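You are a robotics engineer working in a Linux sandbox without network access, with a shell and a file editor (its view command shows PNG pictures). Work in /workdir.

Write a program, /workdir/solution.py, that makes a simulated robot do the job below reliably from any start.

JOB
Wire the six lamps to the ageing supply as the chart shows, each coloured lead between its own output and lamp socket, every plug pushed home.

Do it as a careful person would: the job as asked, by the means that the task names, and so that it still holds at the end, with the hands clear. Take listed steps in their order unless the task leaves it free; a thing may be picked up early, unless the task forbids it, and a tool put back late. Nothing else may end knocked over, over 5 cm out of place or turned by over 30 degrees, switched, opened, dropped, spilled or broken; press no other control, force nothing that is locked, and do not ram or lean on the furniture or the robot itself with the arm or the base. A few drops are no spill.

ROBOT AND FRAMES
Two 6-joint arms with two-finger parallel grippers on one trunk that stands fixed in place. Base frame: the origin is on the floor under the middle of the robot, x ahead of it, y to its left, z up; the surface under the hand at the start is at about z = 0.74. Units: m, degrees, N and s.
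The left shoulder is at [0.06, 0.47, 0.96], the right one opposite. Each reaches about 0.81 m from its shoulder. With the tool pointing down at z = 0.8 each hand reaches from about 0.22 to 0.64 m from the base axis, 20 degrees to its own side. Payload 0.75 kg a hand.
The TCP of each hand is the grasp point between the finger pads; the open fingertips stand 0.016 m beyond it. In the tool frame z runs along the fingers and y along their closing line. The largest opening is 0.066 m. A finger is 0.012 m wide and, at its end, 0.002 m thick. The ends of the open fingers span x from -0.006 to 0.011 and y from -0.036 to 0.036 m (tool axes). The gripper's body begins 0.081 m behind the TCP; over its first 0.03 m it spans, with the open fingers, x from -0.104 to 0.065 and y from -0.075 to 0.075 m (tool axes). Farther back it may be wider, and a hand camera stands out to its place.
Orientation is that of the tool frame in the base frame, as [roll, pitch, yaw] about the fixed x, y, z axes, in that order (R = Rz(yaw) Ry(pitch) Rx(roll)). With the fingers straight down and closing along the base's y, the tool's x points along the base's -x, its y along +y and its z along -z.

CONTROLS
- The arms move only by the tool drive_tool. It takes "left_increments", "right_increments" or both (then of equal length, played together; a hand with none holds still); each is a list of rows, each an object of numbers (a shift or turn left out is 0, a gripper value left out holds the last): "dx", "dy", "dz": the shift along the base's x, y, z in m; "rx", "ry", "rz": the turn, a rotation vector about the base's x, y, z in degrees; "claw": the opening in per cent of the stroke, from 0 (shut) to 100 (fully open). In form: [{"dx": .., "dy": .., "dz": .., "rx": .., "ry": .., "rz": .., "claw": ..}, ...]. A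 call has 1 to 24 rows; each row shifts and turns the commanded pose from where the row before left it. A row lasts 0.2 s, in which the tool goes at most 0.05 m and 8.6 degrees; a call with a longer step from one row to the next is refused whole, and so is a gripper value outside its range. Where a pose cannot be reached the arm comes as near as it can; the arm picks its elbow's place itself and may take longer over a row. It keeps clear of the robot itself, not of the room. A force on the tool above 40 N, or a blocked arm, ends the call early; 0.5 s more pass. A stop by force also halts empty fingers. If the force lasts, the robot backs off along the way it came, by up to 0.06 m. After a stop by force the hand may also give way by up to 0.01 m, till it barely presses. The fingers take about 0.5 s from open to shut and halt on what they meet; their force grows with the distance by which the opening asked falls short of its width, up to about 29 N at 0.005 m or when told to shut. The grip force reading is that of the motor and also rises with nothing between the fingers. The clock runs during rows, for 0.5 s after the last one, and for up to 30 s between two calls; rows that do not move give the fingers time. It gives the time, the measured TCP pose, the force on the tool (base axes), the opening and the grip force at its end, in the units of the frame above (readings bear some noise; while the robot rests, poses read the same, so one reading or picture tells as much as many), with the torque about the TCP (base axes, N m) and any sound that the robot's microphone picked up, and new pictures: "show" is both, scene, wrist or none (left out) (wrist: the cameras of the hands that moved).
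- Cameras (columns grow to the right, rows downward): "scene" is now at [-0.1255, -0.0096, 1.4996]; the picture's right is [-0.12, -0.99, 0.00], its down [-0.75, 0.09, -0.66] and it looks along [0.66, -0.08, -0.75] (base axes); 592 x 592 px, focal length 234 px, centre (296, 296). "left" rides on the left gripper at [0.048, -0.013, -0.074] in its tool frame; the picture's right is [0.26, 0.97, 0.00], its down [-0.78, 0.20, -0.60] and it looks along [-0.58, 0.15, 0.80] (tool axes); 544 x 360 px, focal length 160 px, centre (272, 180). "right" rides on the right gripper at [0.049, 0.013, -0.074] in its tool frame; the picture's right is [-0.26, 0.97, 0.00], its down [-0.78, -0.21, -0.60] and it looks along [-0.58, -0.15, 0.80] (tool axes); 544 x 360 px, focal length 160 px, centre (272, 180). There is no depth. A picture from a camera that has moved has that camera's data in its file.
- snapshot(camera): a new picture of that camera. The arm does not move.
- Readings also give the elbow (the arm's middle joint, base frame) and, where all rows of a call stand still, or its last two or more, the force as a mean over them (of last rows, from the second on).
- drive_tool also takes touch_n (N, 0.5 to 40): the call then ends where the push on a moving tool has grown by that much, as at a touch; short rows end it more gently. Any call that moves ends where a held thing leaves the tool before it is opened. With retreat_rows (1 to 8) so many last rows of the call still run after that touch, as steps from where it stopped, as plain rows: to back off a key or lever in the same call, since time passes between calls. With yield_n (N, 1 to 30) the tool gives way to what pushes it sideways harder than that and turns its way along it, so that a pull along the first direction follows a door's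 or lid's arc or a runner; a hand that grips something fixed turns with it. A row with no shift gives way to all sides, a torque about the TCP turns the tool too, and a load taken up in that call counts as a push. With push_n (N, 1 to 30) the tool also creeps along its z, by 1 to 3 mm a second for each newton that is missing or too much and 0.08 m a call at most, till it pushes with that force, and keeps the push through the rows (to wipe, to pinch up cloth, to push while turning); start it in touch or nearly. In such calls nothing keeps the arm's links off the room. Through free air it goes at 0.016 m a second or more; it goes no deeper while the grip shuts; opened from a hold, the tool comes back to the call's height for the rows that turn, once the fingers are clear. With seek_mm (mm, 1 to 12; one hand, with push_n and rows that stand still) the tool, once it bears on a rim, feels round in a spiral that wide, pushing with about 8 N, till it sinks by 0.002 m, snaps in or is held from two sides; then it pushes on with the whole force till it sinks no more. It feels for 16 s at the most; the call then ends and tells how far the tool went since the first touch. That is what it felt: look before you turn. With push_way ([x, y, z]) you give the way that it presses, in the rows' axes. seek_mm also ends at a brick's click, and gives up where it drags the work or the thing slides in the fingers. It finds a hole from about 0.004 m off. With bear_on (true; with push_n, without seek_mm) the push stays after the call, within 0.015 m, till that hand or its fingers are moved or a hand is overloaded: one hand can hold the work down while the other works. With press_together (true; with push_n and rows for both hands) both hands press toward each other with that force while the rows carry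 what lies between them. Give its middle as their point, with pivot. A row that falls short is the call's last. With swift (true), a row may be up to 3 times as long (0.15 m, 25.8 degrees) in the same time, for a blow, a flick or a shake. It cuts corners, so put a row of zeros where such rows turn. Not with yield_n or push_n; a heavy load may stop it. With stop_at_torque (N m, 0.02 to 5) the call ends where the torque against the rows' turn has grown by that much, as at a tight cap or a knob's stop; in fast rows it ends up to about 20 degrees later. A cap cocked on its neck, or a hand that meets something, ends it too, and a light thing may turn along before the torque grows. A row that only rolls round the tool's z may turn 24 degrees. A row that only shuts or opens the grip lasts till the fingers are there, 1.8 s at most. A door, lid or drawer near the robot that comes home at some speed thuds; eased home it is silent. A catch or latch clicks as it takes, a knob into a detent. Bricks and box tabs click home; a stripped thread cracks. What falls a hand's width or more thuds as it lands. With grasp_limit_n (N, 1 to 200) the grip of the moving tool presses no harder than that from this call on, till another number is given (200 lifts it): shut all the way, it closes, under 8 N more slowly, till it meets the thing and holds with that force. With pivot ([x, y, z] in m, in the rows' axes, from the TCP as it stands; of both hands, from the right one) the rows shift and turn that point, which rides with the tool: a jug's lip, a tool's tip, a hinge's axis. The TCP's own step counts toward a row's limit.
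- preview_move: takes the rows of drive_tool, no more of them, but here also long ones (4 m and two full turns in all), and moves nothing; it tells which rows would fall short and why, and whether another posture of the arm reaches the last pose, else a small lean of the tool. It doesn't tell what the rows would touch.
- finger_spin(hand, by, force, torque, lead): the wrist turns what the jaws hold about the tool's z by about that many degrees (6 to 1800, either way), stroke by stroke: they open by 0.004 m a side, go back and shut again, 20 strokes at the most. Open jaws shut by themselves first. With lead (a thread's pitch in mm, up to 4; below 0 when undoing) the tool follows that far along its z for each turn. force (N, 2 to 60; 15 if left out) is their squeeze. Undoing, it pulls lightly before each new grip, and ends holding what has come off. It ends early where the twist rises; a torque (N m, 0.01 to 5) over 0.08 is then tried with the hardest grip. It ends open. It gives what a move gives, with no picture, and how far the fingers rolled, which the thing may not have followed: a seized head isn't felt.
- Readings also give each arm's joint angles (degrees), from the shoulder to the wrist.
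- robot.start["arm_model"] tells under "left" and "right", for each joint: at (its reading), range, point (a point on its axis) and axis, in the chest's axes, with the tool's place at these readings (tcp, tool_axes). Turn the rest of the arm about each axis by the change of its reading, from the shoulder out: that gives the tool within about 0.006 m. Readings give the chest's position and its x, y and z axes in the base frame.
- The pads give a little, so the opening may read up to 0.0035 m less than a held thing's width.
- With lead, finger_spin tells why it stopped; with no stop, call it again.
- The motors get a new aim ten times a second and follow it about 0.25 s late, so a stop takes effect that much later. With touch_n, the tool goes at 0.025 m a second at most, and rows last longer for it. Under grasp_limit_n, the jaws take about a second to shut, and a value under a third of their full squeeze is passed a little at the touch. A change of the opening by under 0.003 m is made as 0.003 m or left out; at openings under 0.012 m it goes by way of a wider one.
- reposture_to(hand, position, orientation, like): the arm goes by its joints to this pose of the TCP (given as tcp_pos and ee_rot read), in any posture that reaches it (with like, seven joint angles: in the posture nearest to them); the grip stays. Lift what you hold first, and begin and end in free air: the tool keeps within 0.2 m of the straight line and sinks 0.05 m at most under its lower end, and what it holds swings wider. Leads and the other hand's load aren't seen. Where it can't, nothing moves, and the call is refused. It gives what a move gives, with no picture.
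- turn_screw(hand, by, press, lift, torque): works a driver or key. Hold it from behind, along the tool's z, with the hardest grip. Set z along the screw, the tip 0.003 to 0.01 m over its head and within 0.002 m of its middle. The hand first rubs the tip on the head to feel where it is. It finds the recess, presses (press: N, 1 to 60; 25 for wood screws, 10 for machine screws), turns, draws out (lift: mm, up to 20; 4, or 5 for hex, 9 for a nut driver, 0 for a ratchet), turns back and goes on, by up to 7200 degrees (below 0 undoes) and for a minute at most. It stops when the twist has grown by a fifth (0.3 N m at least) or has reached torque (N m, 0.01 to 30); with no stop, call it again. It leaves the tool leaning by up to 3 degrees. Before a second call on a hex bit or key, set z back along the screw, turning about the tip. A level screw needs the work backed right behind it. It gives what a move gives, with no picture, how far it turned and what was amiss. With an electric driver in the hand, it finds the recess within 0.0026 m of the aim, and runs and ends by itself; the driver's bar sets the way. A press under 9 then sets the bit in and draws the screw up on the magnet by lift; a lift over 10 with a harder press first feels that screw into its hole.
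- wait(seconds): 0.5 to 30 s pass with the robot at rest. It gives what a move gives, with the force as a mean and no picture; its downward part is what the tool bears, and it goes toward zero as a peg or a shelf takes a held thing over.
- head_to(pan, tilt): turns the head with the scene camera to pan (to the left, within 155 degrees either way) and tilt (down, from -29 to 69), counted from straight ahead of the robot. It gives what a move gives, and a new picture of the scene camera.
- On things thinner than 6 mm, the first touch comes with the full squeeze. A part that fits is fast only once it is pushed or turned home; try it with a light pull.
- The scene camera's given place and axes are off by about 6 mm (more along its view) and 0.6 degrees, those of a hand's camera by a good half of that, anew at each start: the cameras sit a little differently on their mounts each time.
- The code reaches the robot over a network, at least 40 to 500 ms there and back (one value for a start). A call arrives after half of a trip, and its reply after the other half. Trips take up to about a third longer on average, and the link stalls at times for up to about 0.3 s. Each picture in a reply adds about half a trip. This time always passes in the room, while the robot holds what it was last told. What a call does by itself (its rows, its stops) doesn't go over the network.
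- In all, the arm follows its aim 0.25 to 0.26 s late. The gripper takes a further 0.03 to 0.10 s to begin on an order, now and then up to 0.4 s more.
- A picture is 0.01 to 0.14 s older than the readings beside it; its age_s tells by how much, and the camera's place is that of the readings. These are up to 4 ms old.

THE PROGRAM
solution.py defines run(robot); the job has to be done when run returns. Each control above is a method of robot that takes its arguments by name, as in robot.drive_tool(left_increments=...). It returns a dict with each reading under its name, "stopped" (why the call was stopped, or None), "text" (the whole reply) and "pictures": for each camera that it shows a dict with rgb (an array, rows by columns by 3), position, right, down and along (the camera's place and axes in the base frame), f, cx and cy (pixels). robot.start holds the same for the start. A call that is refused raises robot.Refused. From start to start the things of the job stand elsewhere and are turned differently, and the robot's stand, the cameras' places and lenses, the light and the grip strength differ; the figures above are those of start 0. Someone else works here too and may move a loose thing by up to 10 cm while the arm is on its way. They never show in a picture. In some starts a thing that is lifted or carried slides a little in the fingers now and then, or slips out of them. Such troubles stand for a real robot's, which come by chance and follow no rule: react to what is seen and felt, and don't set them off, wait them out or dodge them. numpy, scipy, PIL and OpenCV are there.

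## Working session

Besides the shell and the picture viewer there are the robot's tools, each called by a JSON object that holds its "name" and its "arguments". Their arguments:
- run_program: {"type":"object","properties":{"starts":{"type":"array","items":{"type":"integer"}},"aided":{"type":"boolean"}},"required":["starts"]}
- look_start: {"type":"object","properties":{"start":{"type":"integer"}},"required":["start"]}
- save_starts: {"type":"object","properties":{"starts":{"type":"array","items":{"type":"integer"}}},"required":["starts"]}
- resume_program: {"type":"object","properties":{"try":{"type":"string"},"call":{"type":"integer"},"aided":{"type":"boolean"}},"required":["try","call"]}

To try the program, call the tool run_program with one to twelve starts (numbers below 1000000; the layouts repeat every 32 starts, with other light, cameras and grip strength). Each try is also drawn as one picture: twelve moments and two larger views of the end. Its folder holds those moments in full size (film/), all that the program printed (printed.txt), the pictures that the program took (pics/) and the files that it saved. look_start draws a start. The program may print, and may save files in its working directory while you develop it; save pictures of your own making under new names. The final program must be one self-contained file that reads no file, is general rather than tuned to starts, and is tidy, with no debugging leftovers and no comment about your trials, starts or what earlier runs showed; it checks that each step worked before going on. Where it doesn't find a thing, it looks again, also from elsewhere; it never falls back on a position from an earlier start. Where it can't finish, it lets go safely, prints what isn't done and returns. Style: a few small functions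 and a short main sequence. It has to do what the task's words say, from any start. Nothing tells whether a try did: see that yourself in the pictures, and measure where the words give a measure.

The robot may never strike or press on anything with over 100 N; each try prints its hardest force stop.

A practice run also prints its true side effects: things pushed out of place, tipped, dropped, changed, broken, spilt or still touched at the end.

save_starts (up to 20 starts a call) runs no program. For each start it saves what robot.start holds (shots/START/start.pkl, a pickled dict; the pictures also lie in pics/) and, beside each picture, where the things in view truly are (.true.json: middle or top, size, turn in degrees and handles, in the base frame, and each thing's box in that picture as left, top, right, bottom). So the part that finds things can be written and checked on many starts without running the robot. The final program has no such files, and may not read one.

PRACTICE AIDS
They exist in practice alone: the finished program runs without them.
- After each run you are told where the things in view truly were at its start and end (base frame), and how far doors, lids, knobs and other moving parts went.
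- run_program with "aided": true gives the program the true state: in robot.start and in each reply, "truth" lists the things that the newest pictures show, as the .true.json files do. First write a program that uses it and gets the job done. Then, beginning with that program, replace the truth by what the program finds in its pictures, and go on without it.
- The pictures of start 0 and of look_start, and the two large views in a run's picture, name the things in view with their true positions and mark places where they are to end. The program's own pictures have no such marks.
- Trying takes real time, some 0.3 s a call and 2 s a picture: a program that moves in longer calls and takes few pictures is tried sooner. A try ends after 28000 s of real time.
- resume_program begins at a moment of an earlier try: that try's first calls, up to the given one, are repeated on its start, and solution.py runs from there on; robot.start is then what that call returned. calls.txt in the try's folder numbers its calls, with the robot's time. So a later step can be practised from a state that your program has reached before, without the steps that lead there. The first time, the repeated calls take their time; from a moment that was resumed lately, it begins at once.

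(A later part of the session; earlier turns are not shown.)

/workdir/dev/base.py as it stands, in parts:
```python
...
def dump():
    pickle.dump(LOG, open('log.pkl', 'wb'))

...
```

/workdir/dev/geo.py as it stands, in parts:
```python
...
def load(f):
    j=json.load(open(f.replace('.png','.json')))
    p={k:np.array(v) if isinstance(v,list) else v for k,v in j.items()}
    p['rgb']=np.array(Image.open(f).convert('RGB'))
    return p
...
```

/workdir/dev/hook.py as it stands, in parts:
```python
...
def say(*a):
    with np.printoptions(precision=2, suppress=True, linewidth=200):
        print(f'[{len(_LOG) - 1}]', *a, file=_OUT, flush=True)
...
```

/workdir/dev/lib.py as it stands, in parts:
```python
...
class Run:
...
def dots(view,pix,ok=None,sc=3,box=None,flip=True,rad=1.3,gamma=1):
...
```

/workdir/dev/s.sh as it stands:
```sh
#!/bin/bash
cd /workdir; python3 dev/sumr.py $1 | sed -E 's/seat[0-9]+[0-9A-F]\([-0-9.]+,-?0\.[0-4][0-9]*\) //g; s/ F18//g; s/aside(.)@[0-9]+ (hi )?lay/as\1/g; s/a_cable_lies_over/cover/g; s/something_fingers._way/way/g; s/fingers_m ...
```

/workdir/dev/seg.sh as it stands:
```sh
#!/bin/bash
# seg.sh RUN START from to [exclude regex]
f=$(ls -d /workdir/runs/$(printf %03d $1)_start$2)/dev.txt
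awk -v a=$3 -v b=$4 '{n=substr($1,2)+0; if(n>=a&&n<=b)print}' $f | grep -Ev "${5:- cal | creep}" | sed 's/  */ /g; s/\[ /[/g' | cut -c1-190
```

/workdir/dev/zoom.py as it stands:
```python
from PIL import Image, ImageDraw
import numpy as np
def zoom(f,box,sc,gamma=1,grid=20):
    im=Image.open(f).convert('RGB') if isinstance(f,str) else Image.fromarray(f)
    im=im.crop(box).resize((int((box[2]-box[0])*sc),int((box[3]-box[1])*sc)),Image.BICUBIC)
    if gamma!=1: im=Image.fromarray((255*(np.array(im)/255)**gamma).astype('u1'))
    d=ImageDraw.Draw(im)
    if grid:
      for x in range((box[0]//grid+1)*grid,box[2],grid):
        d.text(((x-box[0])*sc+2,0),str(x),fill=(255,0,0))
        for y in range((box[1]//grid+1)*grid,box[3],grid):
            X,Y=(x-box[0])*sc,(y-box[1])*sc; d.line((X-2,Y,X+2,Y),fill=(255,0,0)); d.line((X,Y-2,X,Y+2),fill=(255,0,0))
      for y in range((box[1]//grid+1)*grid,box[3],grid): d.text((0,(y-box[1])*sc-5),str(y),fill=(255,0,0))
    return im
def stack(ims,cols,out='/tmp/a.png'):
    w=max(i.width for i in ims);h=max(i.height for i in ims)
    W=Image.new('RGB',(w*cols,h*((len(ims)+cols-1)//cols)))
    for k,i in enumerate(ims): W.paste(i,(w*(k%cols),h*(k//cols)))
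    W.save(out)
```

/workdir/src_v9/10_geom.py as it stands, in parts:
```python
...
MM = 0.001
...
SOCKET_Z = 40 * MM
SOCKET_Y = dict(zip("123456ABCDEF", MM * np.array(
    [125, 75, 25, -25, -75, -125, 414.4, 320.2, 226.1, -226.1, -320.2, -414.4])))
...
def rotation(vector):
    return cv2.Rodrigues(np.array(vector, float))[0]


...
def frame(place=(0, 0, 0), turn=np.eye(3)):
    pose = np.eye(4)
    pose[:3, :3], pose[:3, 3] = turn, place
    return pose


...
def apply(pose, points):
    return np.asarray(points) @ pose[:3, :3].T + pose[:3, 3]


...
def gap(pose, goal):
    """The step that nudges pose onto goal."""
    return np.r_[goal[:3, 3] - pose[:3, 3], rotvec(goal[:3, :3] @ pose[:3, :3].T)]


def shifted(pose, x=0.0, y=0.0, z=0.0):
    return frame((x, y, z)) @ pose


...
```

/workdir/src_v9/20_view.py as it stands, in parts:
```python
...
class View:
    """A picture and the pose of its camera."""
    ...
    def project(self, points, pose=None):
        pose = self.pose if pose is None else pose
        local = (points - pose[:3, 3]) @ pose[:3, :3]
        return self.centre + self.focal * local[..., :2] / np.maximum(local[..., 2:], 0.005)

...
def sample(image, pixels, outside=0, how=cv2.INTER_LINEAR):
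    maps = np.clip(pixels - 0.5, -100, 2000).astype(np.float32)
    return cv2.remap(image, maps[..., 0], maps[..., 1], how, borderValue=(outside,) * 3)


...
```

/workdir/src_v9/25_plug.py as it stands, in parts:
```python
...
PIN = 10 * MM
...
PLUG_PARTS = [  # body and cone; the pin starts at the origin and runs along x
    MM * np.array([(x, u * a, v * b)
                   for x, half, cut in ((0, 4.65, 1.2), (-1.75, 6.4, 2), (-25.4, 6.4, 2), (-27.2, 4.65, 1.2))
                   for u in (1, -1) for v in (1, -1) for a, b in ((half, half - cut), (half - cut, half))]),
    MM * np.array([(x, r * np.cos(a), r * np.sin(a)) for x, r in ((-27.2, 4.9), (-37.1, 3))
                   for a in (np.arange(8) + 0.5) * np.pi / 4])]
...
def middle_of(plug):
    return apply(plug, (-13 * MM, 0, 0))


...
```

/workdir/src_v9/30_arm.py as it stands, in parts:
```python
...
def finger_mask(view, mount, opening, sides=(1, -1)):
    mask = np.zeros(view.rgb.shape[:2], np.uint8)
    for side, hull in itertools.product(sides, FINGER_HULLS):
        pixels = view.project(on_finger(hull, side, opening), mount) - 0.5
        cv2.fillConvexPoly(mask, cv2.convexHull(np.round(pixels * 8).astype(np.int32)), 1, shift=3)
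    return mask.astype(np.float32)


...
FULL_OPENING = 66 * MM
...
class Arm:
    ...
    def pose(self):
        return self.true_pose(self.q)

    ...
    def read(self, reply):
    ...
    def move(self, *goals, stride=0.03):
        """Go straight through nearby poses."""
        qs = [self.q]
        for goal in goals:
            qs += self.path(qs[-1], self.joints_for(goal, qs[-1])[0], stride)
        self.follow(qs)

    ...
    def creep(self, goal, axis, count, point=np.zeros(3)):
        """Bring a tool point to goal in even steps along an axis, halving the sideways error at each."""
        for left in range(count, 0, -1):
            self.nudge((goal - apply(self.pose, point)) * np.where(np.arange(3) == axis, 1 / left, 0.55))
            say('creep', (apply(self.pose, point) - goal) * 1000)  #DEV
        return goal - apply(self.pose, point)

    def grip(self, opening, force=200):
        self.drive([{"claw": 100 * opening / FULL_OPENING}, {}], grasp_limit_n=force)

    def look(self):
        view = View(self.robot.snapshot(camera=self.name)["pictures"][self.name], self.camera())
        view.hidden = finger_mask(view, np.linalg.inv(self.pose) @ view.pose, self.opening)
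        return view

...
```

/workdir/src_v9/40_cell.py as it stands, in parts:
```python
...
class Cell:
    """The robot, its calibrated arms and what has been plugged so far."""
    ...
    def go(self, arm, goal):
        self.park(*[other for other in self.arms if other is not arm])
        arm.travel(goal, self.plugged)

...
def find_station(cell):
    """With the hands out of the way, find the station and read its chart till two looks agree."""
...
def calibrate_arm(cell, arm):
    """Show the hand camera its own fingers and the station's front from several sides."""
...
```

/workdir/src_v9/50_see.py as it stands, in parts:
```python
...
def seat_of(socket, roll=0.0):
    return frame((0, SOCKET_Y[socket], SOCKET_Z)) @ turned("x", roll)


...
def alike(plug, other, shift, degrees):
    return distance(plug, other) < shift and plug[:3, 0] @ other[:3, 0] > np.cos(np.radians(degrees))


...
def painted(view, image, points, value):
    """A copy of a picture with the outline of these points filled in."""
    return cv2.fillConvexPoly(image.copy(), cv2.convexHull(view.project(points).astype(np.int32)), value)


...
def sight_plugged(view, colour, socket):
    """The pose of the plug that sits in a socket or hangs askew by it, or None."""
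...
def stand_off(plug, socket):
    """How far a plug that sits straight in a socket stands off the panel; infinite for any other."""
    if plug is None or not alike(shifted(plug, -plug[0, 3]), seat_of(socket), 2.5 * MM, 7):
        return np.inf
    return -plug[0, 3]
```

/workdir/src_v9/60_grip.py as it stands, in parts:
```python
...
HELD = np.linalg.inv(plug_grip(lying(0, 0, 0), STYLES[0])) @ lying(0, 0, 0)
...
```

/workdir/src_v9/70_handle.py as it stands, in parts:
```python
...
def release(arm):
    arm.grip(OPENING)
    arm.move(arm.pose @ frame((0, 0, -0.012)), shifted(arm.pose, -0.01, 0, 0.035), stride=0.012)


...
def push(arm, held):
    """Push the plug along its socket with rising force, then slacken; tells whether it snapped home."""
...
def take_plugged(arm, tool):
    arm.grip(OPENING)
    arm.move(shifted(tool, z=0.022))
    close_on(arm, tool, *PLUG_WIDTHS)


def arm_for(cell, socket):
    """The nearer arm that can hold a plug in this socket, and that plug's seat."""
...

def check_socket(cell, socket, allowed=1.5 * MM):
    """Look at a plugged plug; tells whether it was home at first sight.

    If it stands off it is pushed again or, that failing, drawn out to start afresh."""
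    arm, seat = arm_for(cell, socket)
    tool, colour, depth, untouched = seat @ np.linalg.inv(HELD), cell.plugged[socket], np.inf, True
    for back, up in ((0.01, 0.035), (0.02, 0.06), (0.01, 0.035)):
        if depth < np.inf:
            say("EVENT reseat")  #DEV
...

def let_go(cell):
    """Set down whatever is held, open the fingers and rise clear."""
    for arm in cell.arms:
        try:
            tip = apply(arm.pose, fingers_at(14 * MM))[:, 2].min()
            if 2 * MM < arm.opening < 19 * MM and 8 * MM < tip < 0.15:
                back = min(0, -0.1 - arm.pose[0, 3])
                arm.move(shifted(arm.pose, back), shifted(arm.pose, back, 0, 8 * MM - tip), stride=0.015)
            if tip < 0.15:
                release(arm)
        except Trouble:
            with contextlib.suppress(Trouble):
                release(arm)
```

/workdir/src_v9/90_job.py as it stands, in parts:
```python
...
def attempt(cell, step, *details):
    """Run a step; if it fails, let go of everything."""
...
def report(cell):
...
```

View /tmp/a.png

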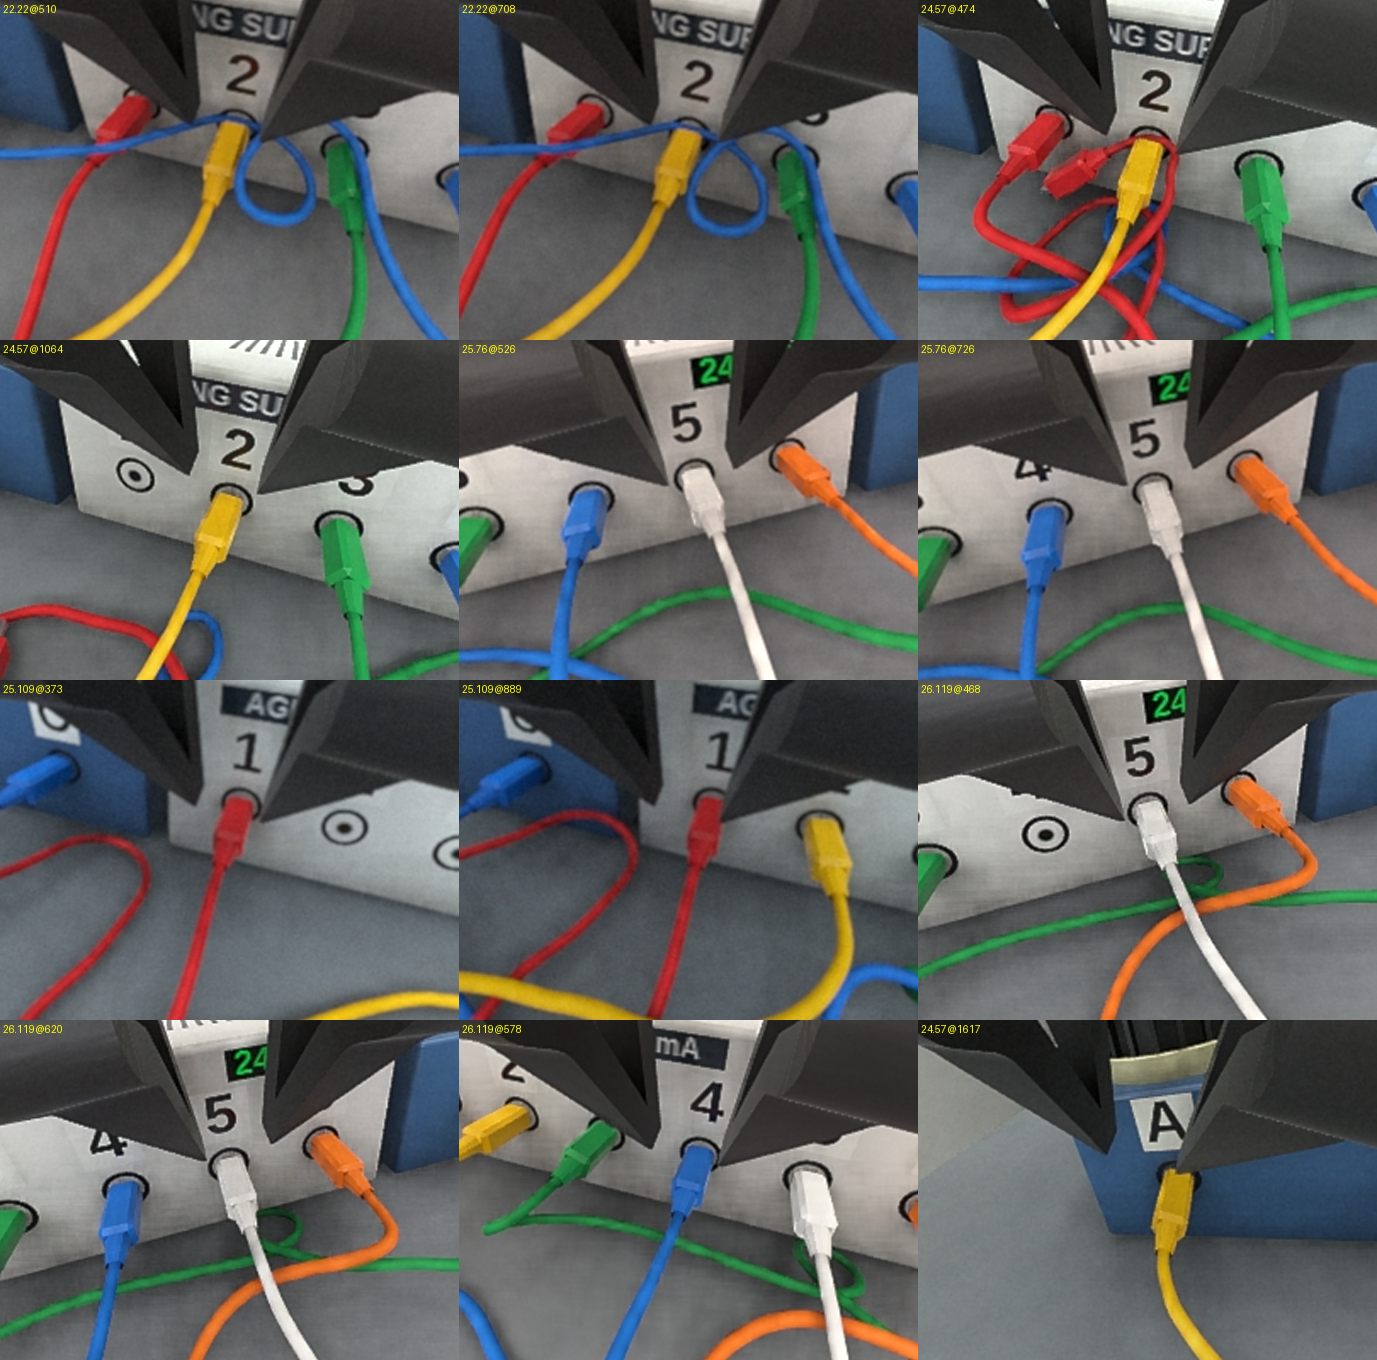

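```bash
cd /workdir && cat build.sh; cat dev/hook.py 2>/dev/null | head -60; ls dev | head -100; ls exp
```

```text
#!/bin/bash
# usage: build.sh [experiment file]  (dev build with logging)
cd /workdir; cat src/*.py $1 dev/hook.py > solution.py; python3 -c "import ast;ast.parse(open('solution.py').read())"

# ---- development logging
np.set_printoptions(precision=1, suppress=True, linewidth=200)
import pickle as _pickle, traceback as _tb, time as _time
_LOG = []
_NOTES = []
_COUNT = {}
class _Spy:
    def __init__(s, robot):
        s._r = robot; s.Refused = robot.Refused; s.start = robot.start; s._keep('start', {}, robot.start)
    def _keep(s, name, kw, r):
        k = {a: b for a, b in r.items() if a != 'pictures'}
        k['pictures'] = {}
        for c, p in (r.get('pictures') or {}).items():
            _COUNT[c] = _COUNT.get(c, -1) + 1
            p['index'] = (c, _COUNT[c]); _COUNT['last'] = p['index']
            k['pictures'][c] = {a: b for a, b in p.items() if a != 'rgb'}
        _LOG.append((name, kw, k))
    def __getattr__(s, name):
        f = getattr(s._r, name)
        def call(**kw):
            r = f(**kw); s._keep(name, kw, r); return r
        return call
def say(*a):
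    with np.printoptions(precision=2, suppress=True, linewidth=200):
        print(f'[{len(_LOG) - 1}]', *a, file=_OUT, flush=True)
_OUT = open('dev.txt', 'w')
def pm(p): return np.round(np.r_[p[:3, 3] * 1000, np.degrees(rotvec(p[:3, :3]))], 1)
def note(kind, *a):
    if kind == 'calibrate':
        arm, view, expected, shows, found, good = a
        g = gap(expected, view.pose)
        say('cal', arm.name, _COUNT['last'][1], shows.sum(), found.sum(), good, g[:3] * 1000, np.degrees(g[3:]))
        _NOTES.append((kind, _COUNT['last'], dict(pose=view.pose, expected=expected, shows=shows, found=found, tool=arm.pose, q=arm.q, mount=arm.mount, opening=arm.opening)))
    else:
        _NOTES.append((kind, _COUNT['last'], a[0]))
_run = run
def run(robot):
    spy = _Spy(robot)
    try:
        _run(spy); spy.snapshot(camera="scene")
    except Exception:
        _tb.print_exc(file=__import__('sys').stdout)
    finally:
        _pickle.dump((_LOG, _NOTES), open('log.pkl', 'wb'))
an1.py
an2.py
an3.py
an4.py
an5.py
base.py
c1.py
c2.py
c3.py
c4.py
cal1.py
cal2.py
fin.py
fithull.py
geo.py
hook.py
kin.py
lib.py
mont.py
panel.py
plugfit.py
raw.py
rect.py
s.sh
scenes.pkl
scm.py
scn.py
seg.sh
show.py
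stations.pkl
sumr.py
t1.py
t10.py
t11.py
t12.py
t13.py
t14.py
t15.py
t16.py
t17.py
t18.py
t19.py
t2.py
t20.py
t21.py
t22.py
t23.py
t24.py
t25.py
t26.py
t27.py
t3.py
t30.py
t31.py
t32.py
t33.py
t34.py
t35.py
t4.py
t40.py
t41.py
t42.py
t43.py
t44.py
t45.py
t46.py
t47.py
t48.py
t49.py
t5.py
t50.py
t51.py
t52.py
t53.py
t6.py
t7.py
t8.py
t9.py
truest.pkl
trv.py
zoom.py
cab.py
common.py
deck.py
e1.py
e2.py
e3.py
e4.py
e5.py
e6.py
e7.py
e8.py
trace_all.py
```

```bash
cd /workdir/dev && cat > t54.py <<'E'
"""collect every check view of a plugged plug: rectified patch, mask, stand-off"""
from lib import *
import re
out=[]
for run in (22,24,25,26,27):
  for d in sorted(glob.glob(f'/workdir/runs/{run:03d}_start*')):
    st=int(d.split('start')[-1])
    try: R=Run(f'{run}.{st}')
    except Exception as e: print(d,e); continue
    cal={ix:n for k,ix,n in R.notes if k=='calibrate'}
    bycall={c:ix for ix,c in R.call.items() if ix[0]!='scene'}
    for l in open(d+'/dev.txt'):
        m=re.match(r'\[(\d+)\] seated (\w) \[(.*)\] ([\d.]+)',l)
        if not m: continue
        call,s,v,share=int(m[1]),m[2],np.array(m[3].split(),float),float(m[4])
        if share<0.5 or call not in bycall: continue
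        ix=bycall[call]
        if ix not in cal: continue
        c=cal[ix]
        plug=seat_of(s)@frame(v[:3]*MM,rotation(np.radians(v[3:])))
        if stand_off(plug,s)==np.inf: continue
        fits=[n for k,i,n in R.notes if k=='fit' and i==ix]
        view=R.view(ix,fits[0]['pose'])
        view.hidden=finger_mask(view,np.linalg.inv(c['tool'])@view.pose,c['opening'])
        p=view.project(np.array([0,SOCKET_Y[s],SOCKET_Z])); x0,y0=int(p[0])-60,int(p[1])-60
        x0=max(x0,0);y0=max(y0,0)
        out.append(dict(name=f'{run}.{st}@{call}',s=s,plug=plug,pose=view.pose,focal=view.focal,centre=view.centre-[x0,y0],
            rgb=view.rgb[y0:y0+120,x0:x0+120].astype('u1'),hidden=view.hidden[y0:y0+120,x0:x0+120].astype('u1'),colour=fits[0]['colour']))
pickle.dump(out,open('checks.pkl','wb')); print(len(out))
E
time python3 t54.py
```

```text
2156
real	0m33.148s
user	0m30.539s
sys	0m1.368s
```

```bash
cd /workdir/dev && cat > t55.py <<'E'
from lib import *
from PIL import ImageDraw
C=pickle.load(open('checks.pkl','rb'))
def mk(c):
    v=View.__new__(View); v.rgb=c['rgb'].astype('f4'); v.focal=c['focal']; v.centre=c['centre']; v.pose=c['pose']; v.hidden=c['hidden'].astype('f4'); return v
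def crossed(view,plug,socket,dbg=False):
    hidden=painted(view,view.hidden,apply(plug,np.vstack(PLUG_PARTS)),1)
    hidden=cv2.dilate(hidden,np.ones((5,5)))
    angle,radius=np.meshgrid(np.radians(np.arange(0,360,5)),np.arange(12,14.6,.5)*MM)
    pixels=view.project(np.stack([0*angle,SOCKET_Y[socket]+radius*np.cos(angle),SOCKET_Z+radius*np.sin(angle)],-1))
    shows=sample(hidden,pixels,outside=1)<0.01
    shows&=np.sin(angle)<0.8
    rgb=sample(view.rgb,pixels)[shows]
    if len(rgb)<20: return (0,0,0)
    rel=np.log((rgb+10)/(np.median(rgb,0)+10))
    chroma=np.ptp(rel,axis=1); bright=np.abs(rel.mean(1))
    if dbg: return pixels[shows],chroma>.35
    return (np.sort(chroma)[-8],np.sort(bright)[-8],len(rgb))
if __name__=='__main__':
    rows=[(crossed(mk(c),c['plug'],c['s']),-c['plug'][0,3]*1000,c) for c in C]
    a=np.array([r[0] for r in rows]); so=np.array([r[1] for r in rows])
    print(np.percentile(a,[5,50,90,95,99],axis=0)); print('stand-off',np.percentile(so,[5,50,90,95,99]))
    for t in (.2,.3,.4,.5,.7): print(t,(a[:,0]>t).sum(),((a[:,0]>t)&(so>1)).sum())
    sel=sorted([r for r in rows if r[0][0]>.25 and r[1]>.8],key=lambda r:-r[0][0]); seen=set(); ims=[]
    for v,s,c in sel:
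        key=(c['name'].split('@')[0],c['s'])
        if key in seen: continue
        seen.add(key)
        p,ok=crossed(mk(c),c['plug'],c['s'],True)
        im=dots(mk(c),p[ok],sc=2,rad=.7); ImageDraw.Draw(im).text((2,2),f"{c['name']} {c['s']} {s:.1f}\n{v[0]:.2f} {v[1]:.2f}",fill=(255,255,0)); ims.append(im)
    print(len(ims)); stack(ims[:30],6)
E
python3 t55.py
```

```text
[[  0.02   0.09 110.  ]
 [  0.04   0.14 162.  ]
 [  0.08   0.2  209.  ]
 [  0.09   0.24 214.  ]
 [  0.85   0.54 219.  ]]
stand-off [-0.1   0.4   1.2   1.6   3.64]
0.2 56 36
0.3 53 36
0.4 50 33
0.5 46 30
0.7 29 16
8
```

View /tmp/a.png

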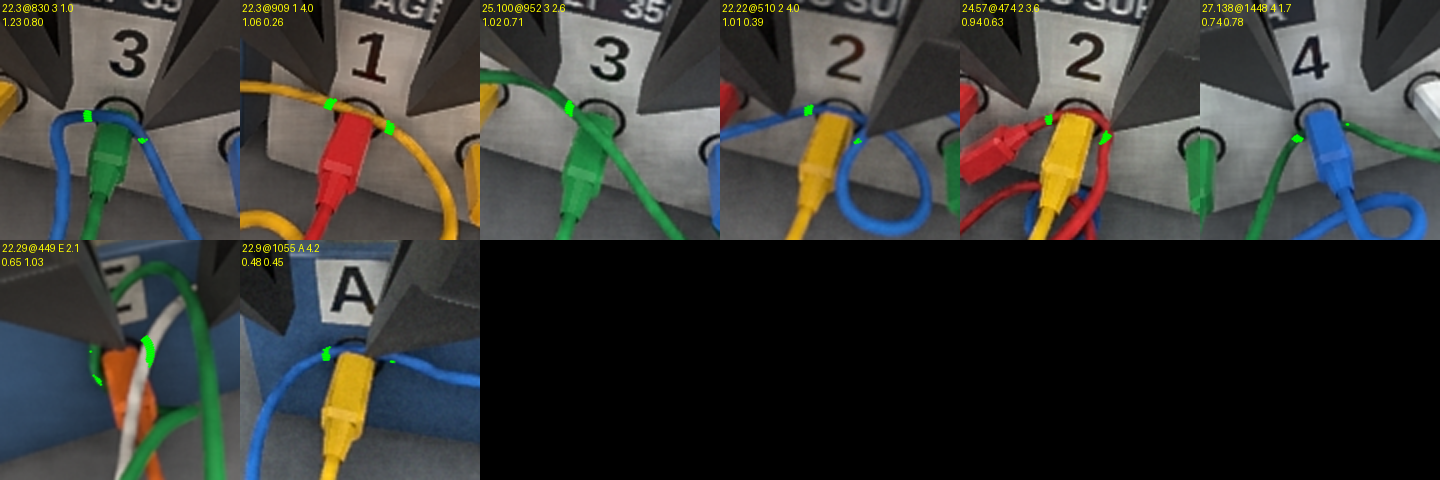

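```bash
cd /workdir/dev && cat > t56.py <<'E'
from t55 import *
rows=[(crossed(mk(c),c['plug'],c['s']),-c['plug'][0,3]*1000,c) for c in C]
sel=sorted([r for r in rows if r[0][0]<.25 and r[0][1]>.27],key=lambda r:-r[0][1])[:12]+sorted([r for r in rows if r[0][0]>.25 and r[1]<=.8],key=lambda r:-r[0][0]); seen=set(); ims=[]
for v,s,c in sel:
    key=(c['name'].split('@')[0],c['s'])
    if key in seen: continue
    seen.add(key)
    p,ok=crossed(mk(c),c['plug'],c['s'],True)
    im=dots(mk(c),p[ok],sc=2,rad=.7); ImageDraw.Draw(im).text((2,2),f"{c['name']} {c['s']} {s:.1f}\n{v[0]:.2f} {v[1]:.2f}",fill=(255,255,0)); ims.append(im)
print(len(ims)); stack(ims[:24],6)
print([(r[2]['name'],round(r[1],1),round(r[0][0],2)) for r in rows if r[2]['name'].startswith(('27.138','22.3@','25.100@')) and r[0][0]>.15])
print([(r[2]['name'],round(r[1],1),round(r[0][0],2)) for r in rows if r[2]['name'].startswith(('27.138')) and r[2]['s']=='4'])
E
python3 t56.py
```

```text
19
[('22.3@577', np.float64(3.5), np.float32(1.0)), ('22.3@830', np.float64(1.0), np.float32(1.23)), ('22.3@909', np.float64(4.0), np.float32(1.06)), ('22.3@929', np.float64(2.9), np.float32(0.93)), ('22.3@948', np.float64(3.2), np.float32(1.02)), ('22.3@1001', np.float64(0.6), np.float32(1.22)), ('22.3@1323', np.float64(0.7), np.float32(1.23)), ('25.100@867', np.float64(2.0), np.float32(1.02)), ('25.100@952', np.float64(2.6), np.float32(1.02)), ('25.100@972', np.float64(2.3), np.float32(0.82)), ('25.100@1132', np.float64(2.0), np.float32(0.87)), ('27.138@680', np.float64(1.7), np.float32(0.62)), ('27.138@699', np.float64(2.3), np.float32(0.65)), ('27.138@717', np.float64(2.1), np.float32(0.71)), ('27.138@1201', np.float64(1.6), np.float32(0.67)), ('27.138@1302', np.float64(1.6), np.float32(0.55)), ('27.138@1321', np.float64(1.9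), np.float32(0.61)), ('27.138@1339', np.float64(1.5), np.float32(0.69)), ('27.138@1385', np.float64(1.7), np.float32(0.65)), ('27.138@1404', np.float64(2.0), np.float32(0.52)), ('27.138@1422', np.float64(1.4), np.float32(0.69)), ('27.138@1448', np.float64(1.7), np.float32(0.74))]
[('27.138@680', np.float64(1.7), np.float32(0.62)), ('27.138@699', np.float64(2.3), np.float32(0.65)), ('27.138@717', np.float64(2.1), np.float32(0.71)), ('27.138@1201', np.float64(1.6), np.float32(0.67)), ('27.138@1302', np.float64(1.6), np.float32(0.55)), ('27.138@1321', np.float64(1.9), np.float32(0.61)), ('27.138@1339', np.float64(1.5), np.float32(0.69)), ('27.138@1385', np.float64(1.7), np.float32(0.65)), ('27.138@1404', np.float64(2.0), np.float32(0.52)), ('27.138@1422', np.float64(1.4), np.float32(0.69)), ('27.138@1448', np.float64(1.7), np.float32(0.74))]
```

View /tmp/a.png

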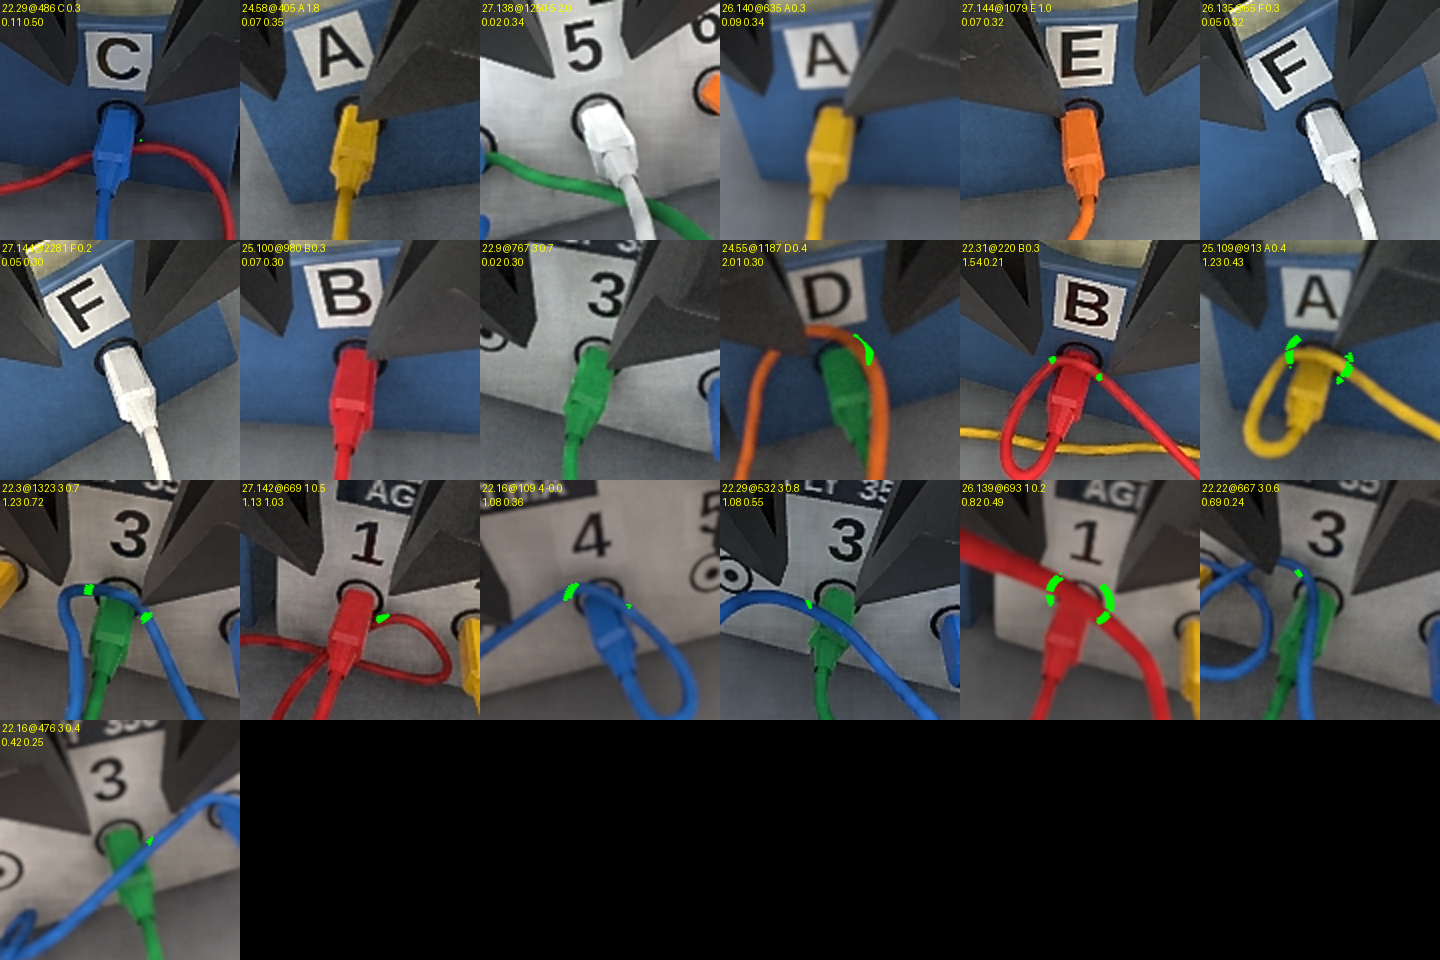

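```bash
cd /workdir && sh dev/s.sh 27 3000 | grep -A3 "^144" | cut -c1-3000; sh dev/seg.sh 27 144 780 1000 " cal | creep| push |cover|high|sunk|closed" | head -70
```

```text
[783] pushed 12 [1. -414.6 39.3 19.7 0.3 -0.3] [1.5 -1.5 1.7] snap
[786] seated F [-0.3 -0.2 -0.1 18.7 0. 0.2] 0.94
[788] found white 1.20[-119 -531 -37] 0.77[-32 -437 -22] 0.69[-167 -371 150] 0.68[-120 -406 165]
[788] ===== white 5 3 0
[788] pick right (0, 21, -10) True [-119.7 -531.9 6.5 0. 0. -37.5]
[791] sight 0.93[-122.9 -531.9 5.4 -3.5 4.5 -40.2]
[793] sight 0.92[-122.7 -532. 7.5 -1.4 -1.8 -39. ]
[801] held [2.6 0.2 1. 0.1 -7.4 -0.5] 0.79 at [-134.6 -522.4 58.3 -10.3 2.2 -40. ]
[803] held [2.8 0.2 1. 0. -8.4 -0.3] 0.81 at [-79.8 -78.4 54.3 -0.7 -0.6 -0. ]
[807] held [2.9 0.1 0.8 0.1 -7.9 -0.4] 0.78 at [-31.6 -74.3 39.8 0.5 0.3 -0.1]
[822] pushed 12 [0.8 -74.9 38.9 0.1 0.1 0.1] [-5. -3.7 5.6] snap
[825] seated 5 [-0.3 -0.1 -0.1 -2.2 0. -0.3] 0.92
[827] found yellow 1.02[-176 343 45] 0.96[-101 -22 -180] 0.52[-93 2 105] 0.43[-216 292 -120]
[827] ===== yellow A 9 0
[827] pick left (0, 21, 0) True [-176.8 343.2 6.5 0. 0. 45. ]
[830] sight 0.96[-178.8 340.6 6.2 3.8 0.9 41.1]
[832] sight 0.94[-178.2 341.3 6.1 1.1 -0.6 41. ]
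[840] held [-0.4 0.3 0.8 -0.6 -5.4 -0.5] 0.92 at [-180.7 342. 57.2 -0.2 0.4 40.1]
[842] held [-0.3 0.4 0.8 0. -5.8 -0.1] 0.76 at [-83.9 405.2 58.7 9.5 0.1 -0.2]
[846] held [0.1 0.4 0.9 -0.1 -7.3 -0.3] 0.85 at [-31.9 413.4 39.6 9.9 -1.9 -1.1]
[861] pushed 9 [0.4 414. 40.6 10.5 -1.5 -1.2] [-11. 0.4 2.9] snap
[864] seated A [-0.5 -1.6 -0.2 -5.3 -0.4 6.8] 0.92
[866] seated A [-0.8 -1.4 -0.1 -2. -0.4 6.8] 0.93
[868] seated A [-1.1 -1.3 0.3 -1.2 0.8 7. ] 0.93
[868] EVENT pullA
[883] seated F [-0. -0.1 -0.1 19.3 0.7 -0.3] 0.93
[885] seated E [-2.1 0.8 0.6 -8.7 0.7 -4.7] 0.94
[885] EVENT reseat
[902] pushed 18 [0.9 -320.7 39.6 -10.5 -0.6 0. ] [-10.1 -3.6 4.8] 
[906] seated E [-0.8 -0.1 0.2 -10.4 0.2 -0. ] 0.96
[908] seated D [0. -0. -0. -0.2 0.3 -0.1] 0.93
[910] seated 6 [-2.5 0.8 0.4 3. 0.8 -3.5] 0.94
[910] EVENT reseat
[927] pushed 18 [-1.4 -125. 39.7 -0.1 -0.8 0.7] [-2.7 -0.6 4. ] 
[931] seated 6 [-0.7 0. -0.1 -1.1 -0.1 -0.2] 0.96
[933] seated 5 [-0.2 -0.1 -0.1 -1.9 0.1 -0.1] 0.89
[935] seated 4 [-0.7 0.3 -0.1 -16.3 0.1 -1.7] 0.93
[937] seated 3 [-0.3 -0.1 -0.2 -3. 0. -0.3] 0.94
[940] seated C [-0.5 -0.2 0.2 -0.4 -0.4 0.3] 0.94
[942] seated B [-1.4 -0.2 0.3 0.8 0.1 1.1] 0.95
[944] found yellow 1.00[-94 399 45] 0.84[-101 18 127] 0.45[-83 33 60] 0.43[-134 348 -120]
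[944] ===== yellow A 10 0
[944] pick left (0, 27, 0) True [-94.8 399.2 6.5 0. 0. 45. ]
[947] sight 0.94[-94.9 397.7 5.8 1.6 1.4 38.8]
[949] sight 0.93[-94. 398.1 6.8 -0.6 -2.5 38.2]
[957] held [-1. 0.5 0. 0.1 -0.7 -0.5] 0.9 at [-105.2 387.4 55.8 0.9 -0.4 38.3]
[959] held [-1. 0.4 0.1 0.3 -0.8 -0.4] 0.79 at [-81.9 404.4 62.8 8.8 0.2 -0.7]
[963] held [-1.1 0.4 0.2 0.2 -1. -0.3] 0.78 at [-31.8 413.3 40.2 9.6 -0.3 0.1]
[980] pushed 9 [0.2 414.1 39.7 10. -0.3 -0.2] [-4.9 -4. 5.1] snap
[983] seated A [-1.9 -1.6 0.4 -7.7 0.9 7.8] 0.95
[985] seated A [-1. -1.5 -0.2 -3.7 -0.3 7.5] 0.93
[987] seated A [-1.7 -1. 0.3 -4.2 0.4 8. ] 0.95
[987] EVENT pullA
```

```bash
cd /workdir && grep -E "=====|EVENT|TROUBLE|seated A" runs/027_start144/dev.txt | sed 's/  */ /g; s/\[ /[/g' | awk '{n=substr($1,2)+0; if(n>1000)print}' | cut -c1-75 | tr '\n' ';' | sed 's/EVENT //g; s/===== //g' | cut -c1-4500; cd dev; python3 scm.py 3 27.144:827,944,1100,1300,1700,2350
```

```text
[1021] yellow A 11 0;[1058] seated A [-0.1 -1.6 -0.1 -8.2 -1.1 7.3] 0.9;[1060] seated A [-1.4 -1.5 0.4 -2.7 1.1 7.5] 0.94;[1062] seated A [-1.4 -1.3 0.3 -3.9 0.7 7.5] 0.94;[1062] pullA;[1083] reseat;[1116] yellow A 12 0;[1154] seated A [-1.5 -1.2 0.2 2.9 0.9 8.9] 0.89;[1156] seated A [-1.2 -1.4 0.3 -3.4 1.2 7.9] 0.93;[1158] seated A [-1.2 -1.1 0.3 -3.4 0.8 8. ] 0.92;[1158] pullA;[1192] yellow A 13 0;[1228] seated A [-1.3 -1.7 0.5 -5.4 0.5 7.1] 0.95;[1230] seated A [-0.5 -1.2 -0.2 -3.3 -0.3 7.2] 0.94;[1232] seated A [-0.8 -1. -0.1 -3.8 -0.8 7.4] 0.92;[1232] pullA;[1253] reseat;[1286] yellow A 14 0;[1288] seated A [-3.4 -0.1 -0. 52.4 0. 0.1] 0.08;[1290] seated A [-2.1 0. -0. -28.7 0. -0. ] 0.11;[1292] seated A [-3.3 -0.1 -0. 54.8 0. 0.1] 0.1;[1292] outA;[1294] yellow A 15 1;[1316] yellow A 16 1;[1343] red 1 9 0;[1371] red 1 10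 0;[1412] yellow A 17 0;[1435] yellow A 18 0;[1473] seated A [-0.4 -0.8 0.2 63.5 2.5 2.5] 0.96;[1475] yellow 2 19 0;[1504] TROUBLE the fingers missed the yellow cable;[1508] yellow 2 20 1;[1543] yellow 2 21 0;[1549] out2;[1551] yellow 2 22 1;[1580] TROUBLE the fingers missed the yellow cable;[1584] yellow 2 23 2;[1591] TROUBLE there is no room to grip the yellow plug;[1595] yellow 2 24 3;[1624] TROUBLE the fingers missed the yellow cable;[1628] yellow 2 25 4;[1631] TROUBLE there is no room to grip the yellow plug;[1635] yellow 2 26 5;[1661] yellow 2 27 0;[1687] yellow 2 28 0;[1693] out2;[1695] yellow 2 29 1;[1721] yellow 2 30 0;[1765] reseat;[1789] reseat;[1820] reseat;[1842] out1;[1846] reseat;[1868] seated A [-1.1 -0.5 0.2 -24. -0.7 0.9] 0.94;[1892] seated A [-1.2 -0.4 0.2 64.1 0.4 1.5] 0.97;[1894] red 1 11 0;[1940] out2;[1946] seated A [-2. -0.6 -0.1 -21.2 -2.1 3.4] 0.98;[1948] red 1 12 0;[1958] TROUBLE something is in the fingers' way;[1962] red 1 13 1;[1992] TROUBLE the fingers missed the red cable;[1997] red 1 14 2;[2003] out1;[2005] red 1 15 3;[2032] red 1 16 0;[2042] TROUBLE something is in the fingers' way;[2046] red 1 17 1;[2069] TROUBLE stopped in row 12 (right hand): the held thing left the tool;[2073] red 1 18 2;[2085] TROUBLE stopped in row 4 (left hand): the held thing left the tool; ;[2089] red 1 19 3;[2115] red 1 20 0;[2161] yellow 2 31 0;[2237] seated A [-6.1 -0.4 -0.7 -4.6 -0.8 0.9] 0.94;[2237] reseat;[2258] seated A [-3.8 0.1 0. 8.5 -0.6 -1. ] 0.95;[2258] reseat;[2278] seated A [-1.6 -0.1 0.1 9.9 -0.1 0.2] 0.93;[2304] seated A [-1.9 -0.3 0.1 10.8 -0.8 0.2] 0.95;[2304] reseat;[2324] seated A [-1.3 -0. 0. 10.5 -0.4 -0.1] 0.97;[2350] seated A [-1.8 -0.6 0.1 8.6 -0.3 -0.1] 0.95;
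```

View /tmp/a.png

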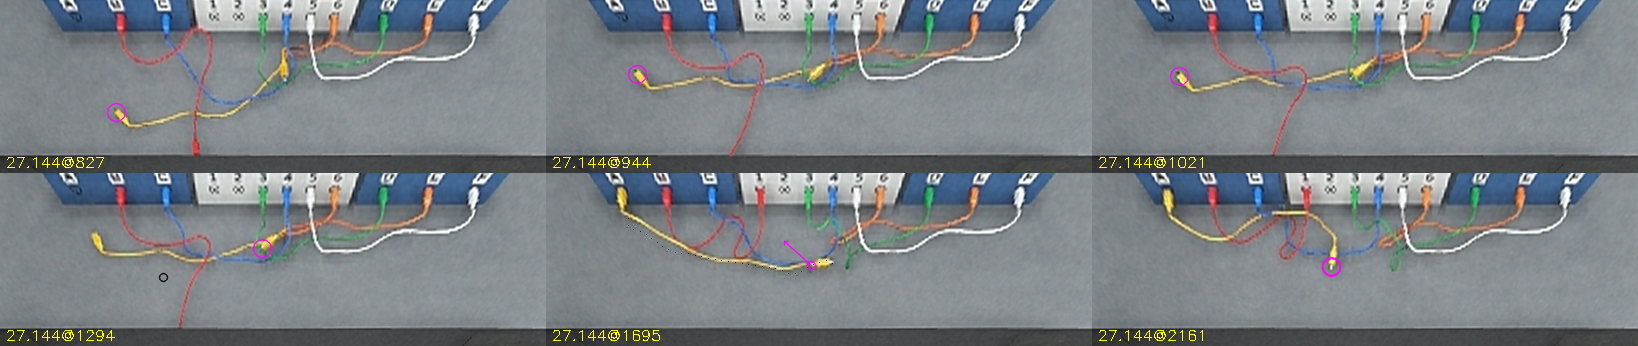

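```bash
cd /workdir && cp -r src src_v9b 2>/dev/null; python3 - <<'E'
import re
p='src/50_see.py'; s=open(p).read()
s=s.replace('''    """How far a plug that sits straight in a socket stands off the panel; infinite for any other."""
    if plug is None or not alike(shifted(plug, -plug[0, 3]), seat_of(socket), 2.5 * MM, 7):
        return np.inf
    return -plug[0, 3]
''','''    """How far a plug whose pin is in a socket stands off the panel; infinite for any other."""
    if plug is None or not alike(shifted(plug, -plug[0, 3]), seat_of(socket), 4.5 * MM, 11):
        return np.inf
    return -plug[0, 3]


def pinched(view, plug, socket):
    """Whether a plug stands off the panel with a cable close by its face."""
    if not 1.2 * MM < stand_off(plug, socket) < np.inf:
        return False
    hidden = cv2.dilate(painted(view, view.hidden, apply(plug, np.vstack(PLUG_PARTS)), 1), np.ones((5, 5)))
    around = [[apply(seat_of(socket, angle), (0, 0, -radius * MM)) for angle in range(-140, 141, 5)]
              for radius in np.arange(12, 14.6, 0.5)]
    pixels = view.project(np.array(around))
    tints = np.log(sample(view.rgb, pixels)[sample(hidden, pixels, outside=1) < 0.01] + 10)
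    return len(tints) > 20 and np.sum(np.ptp(tints - np.median(tints, 0), axis=1) > 0.3) >= 8
''')
open(p,'w').write(s)
p='src/70_handle.py'; s=open(p).read()
a=s.index('def check_socket'); b=s.index('def let_go')
s=s[:a]+'''def unplug(cell, arm, plug, socket, tool):
    """Draw a plug out, stroke its pin down the panel to clear any cable from the socket, and set it down."""
    say("EVENT pull" + socket)  #DEV
    take_plugged(arm, shifted(tool, *(middle_of(plug) - middle_of(seat_of(socket)))))
    heard = arm.heard
    arm.move(shifted(arm.pose, -0.02), stride=0.01)
    arm.heard = heard  # that pop was meant
    del cell.plugged[socket]
    top = shifted(tool, -PIN - 1.5 * MM, 0, 0.01)
    for drop in (0.035, 0.028, 0.02):
        if cell.fits(arm, shifted(top, z=-drop), margin=2 * MM):
            arm.move(shifted(top, -5 * MM))
            arm.creep(top[:3, 3], 0, 2)
            arm.creep(top[:3, 3] - [0, 0, drop], 2, 5)
            break
    arm.move(shifted(arm.pose, -0.06), stride=0.015)
    let_go(cell)


def check_socket(cell, socket, allowed=1.5 * MM):
    """Look at a plugged plug; tells whether it was home at first sight.

    If it stands off it is pushed again or, that failing, drawn out to start afresh."""
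    arm, seat = arm_for(cell, socket)
    tool, colour, depth, untouched = seat @ np.linalg.inv(HELD), cell.plugged[socket], np.inf, True
    for back, up in ((0.01, 0.035), (0.02, 0.06), (0.01, 0.035)):
        if depth < np.inf:
            say("EVENT reseat")  #DEV
            untouched, allowed = False, allowed + 0.3 * MM
            take_plugged(arm, shifted(tool, -depth))
            push(arm, HELD)
            release(arm)
        if np.linalg.norm(gap(arm.pose, shifted(tool, -back, 0, up))[:3]) > 0.012:
            cell.go(arm, shifted(tool, -back, 0, up))
        view = cell.look(arm)
        plug = sight_plugged(view, colour, socket)
        depth, blocked = stand_off(plug, socket), pinched(view, plug, socket)
        say("EVENT pinch") if blocked else None  #DEV
        if depth < allowed and not blocked:
            cell.home.add(socket)
            return untouched
    if plug is None:
        say("EVENT out" + socket)  #DEV
        del cell.plugged[socket]
    elif (blocked or depth > 2.6 * MM) and cell.goes[colour] < 20:
        unplug(cell, arm, plug, socket, tool)
    return False


'''+s[b:]
open(p,'w').write(s)
E
cat exp/e8.py | head -30
cd dev && cat > t57.py <<'E'
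from t55 import *
r=[c['name']+c['s'] for c in C if pinched(mk(c),c['plug'],c['s'])]; print(len(r),r)
E
python3 t57.py; sed -n 1,4p ../runs/027_start138/calls.txt; sed -n 679,684p ../runs/027_start138/calls.txt | cut -c1-150; grep -E "=====|seated|EVENT out" ../runs/027_start138/dev.txt | sed 's/  */ /g' | awk '{n=substr($1,2)+0; if(n<=680)print}' | cut -c1-32 | tr '\n' ';'
```

```text
def run(robot):
    import re
    cell = Cell(robot)
    arm = cell.arms[0]
    cell.arms[1].move(tool_pose((0.36, -0.5, 0.26)))
    arm.move(tool_pose((0.33, 0.12, 0.25)))
    arm.grip(0)
    def probe(start, heading, step):
        g = gap(arm.chain(arm.q)[0], tool_pose(start, heading))
        rows = [dict(zip(ROW_KEYS, np.r_[g[:3], np.degrees(g[3:])].tolist()))] + [dict(zip(ROW_KEYS, step))] * 23
        t = robot.preview_move(left_increments=rows)["text"]
        m = re.search(r"\(row (\d+): ([^;]*)", t)
        say(start, heading, (np.array(start) + (int(m.group(1)) - 1) * np.array(step)).round(3).tolist() if m else None, m.group(2) if m else t[:80])
    for x in (0.08, 0.12):
        probe((x, 0.1, 0.92), 0, (0, 0, -0.005))
    for z in (0.84, 0.82, 0.80, 0.78, 0.76, 0.74, 0.70):
        for h in (0, 90):
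            probe((0.28, 0.12, z), h, (-0.006, 0, 0))
35 ['22.22@5102', '22.22@5302', '22.22@5492', '22.22@6692', '22.22@6892', '22.22@7082', '22.29@449E', '22.3@5773', '22.3@9091', '22.3@9291', '22.3@9481', '22.9@1055A', '22.9@1075A', '22.9@1095A', '22.9@1187A', '22.9@1207A', '22.9@1226A', '24.57@4742', '24.57@4942', '24.57@5132', '25.100@8673', '25.100@9523', '25.100@9723', '25.100@11323', '27.138@6804', '27.138@6994', '27.138@7174', '27.138@12014', '27.138@13024', '27.138@13214', '27.138@13394', '27.138@13854', '27.138@14044', '27.138@14224', '27.138@14484']
1 3.9 s drive_tool
2 6.3 s drive_tool
3 7.6 s head_to
4 11.1 s head_to
679 1017.4 s drive_tool
680 1017.7 s snapshot
681 1019.2 s drive_tool
682 1020.2 s drive_tool
683 1021.2 s drive_tool
684 1022.2 s drive_tool
[28] ===== red B 1 0;[67] seated B [-0.5 -0.1 0.1 -2.;[69] ===== orange E 1 0;[131] seated E [-0.9 -0.2 0.1 0.;[133] ===== orange 6 2 0;[173] seated 6 [-0.3 -0.1 -0.1 -;[175] ===== yellow A 1 0;[182] ===== yellow A 2 1;[189] ===== yellow A 3 2;[215] ===== yellow A 4 0;[253] seated A [-0.5 -0.2 0.1 8.;[255] ===== yellow 2 5 0;[262] ===== yellow 2 6 1;[288] ===== yellow 2 7 0;[290] seated 2 [0. 0. 0. 0. 0. 0;[292] seated 2 [0. 0. 0. 0. 0. 0;[294] seated 2 [0. 0. 0. 0. 0. 0;[294] EVENT out2;[296] ===== yellow 2 8 1;[323] ===== red 1 2 0;[360] seated 1 [-0.9 -0. -0.1 2.;[362] ===== green D 1 0;[401] seated D [ 0.3 -0.2 -0.1 0;[403] ===== green 3 2 0;[444] seated 3 [ 0.2 -0.1 -0.3 7;[446] ===== white F 1 0;[468] ===== white F 2 0;[505] seated F [ 0.6 0.3 -0. -23;[507] ===== white 5 3 0;[514] ===== white 5 4 1;[526] ===== white 5 5 2;[533] ===== white 5 6 3;[562] ===== white 5 7 0;[564] seated 5 [3.1 0.1 0. 5.8 0;[566] seated 5 [ 2.7 0.1 0. 15.9;[568] seated 5 [ 3.1 -0. 0. 14.9;[568] EVENT out5;[570] ===== white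 5 8 1;[599] ===== blue C 1 0;[638] seated C [-1.1 -0.4 0.3 6.;[640] ===== blue 4 2 0;[680] seated 4 [-1.7 0.1 -0.1 -2;
```

```bash
cd /workdir && cat > dev/mkres.py <<'E'
"""mkres.py RUN.start 'plugged sockets' 'code' : write exp/res.py, a run() that picks up a resumed state"""
from lib import *
R=Run(sys.argv[1]); s=R.log[0][2]
def plain(v):
    if isinstance(v,dict): return {k:plain(x) for k,x in v.items()}
    return v.tolist() if isinstance(v,np.ndarray) else v
first={k:plain(s[k]) for k in s if k not in('truth','text')}
open('/workdir/exp/res.py','w').write(f'''
_FIRST = {first!r}
def run(robot):
    for p in _FIRST["pictures"].values(): p["rgb"] = np.zeros((2, 2, 3))
    now, robot.start = robot.wait(seconds=0.5), _FIRST
    cell = Cell(robot)
    for arm in cell.arms:
        arm.read(now)
        if arm.pose[2, 3] < 0.2: arm.move(shifted(arm.pose, -0.05, 0, 0.08))
    find_station(cell)
    cell.plugged = {{s: c for c, ss in cell.chart.items() for s in ss if s in {sys.argv[2]!r}}}
    for arm in cell.arms:
        arm.grip(FULL_OPENING)
        calibrate_arm(cell, arm)
    {sys.argv[3]}
    attempt(cell, Cell.park)
    report(cell)
''')
E
cd dev && python3 mkres.py 27.138 BE6A1D3FC4 "attempt(cell, check_socket, '4'); cell.survey(); cell.chart = {k: cell.chart[k] for k in ('blue','white','yellow','red','green','orange')}; wire(cell)" && cd .. && ./build.sh exp/res.py && echo ok
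```

```text
ok
```

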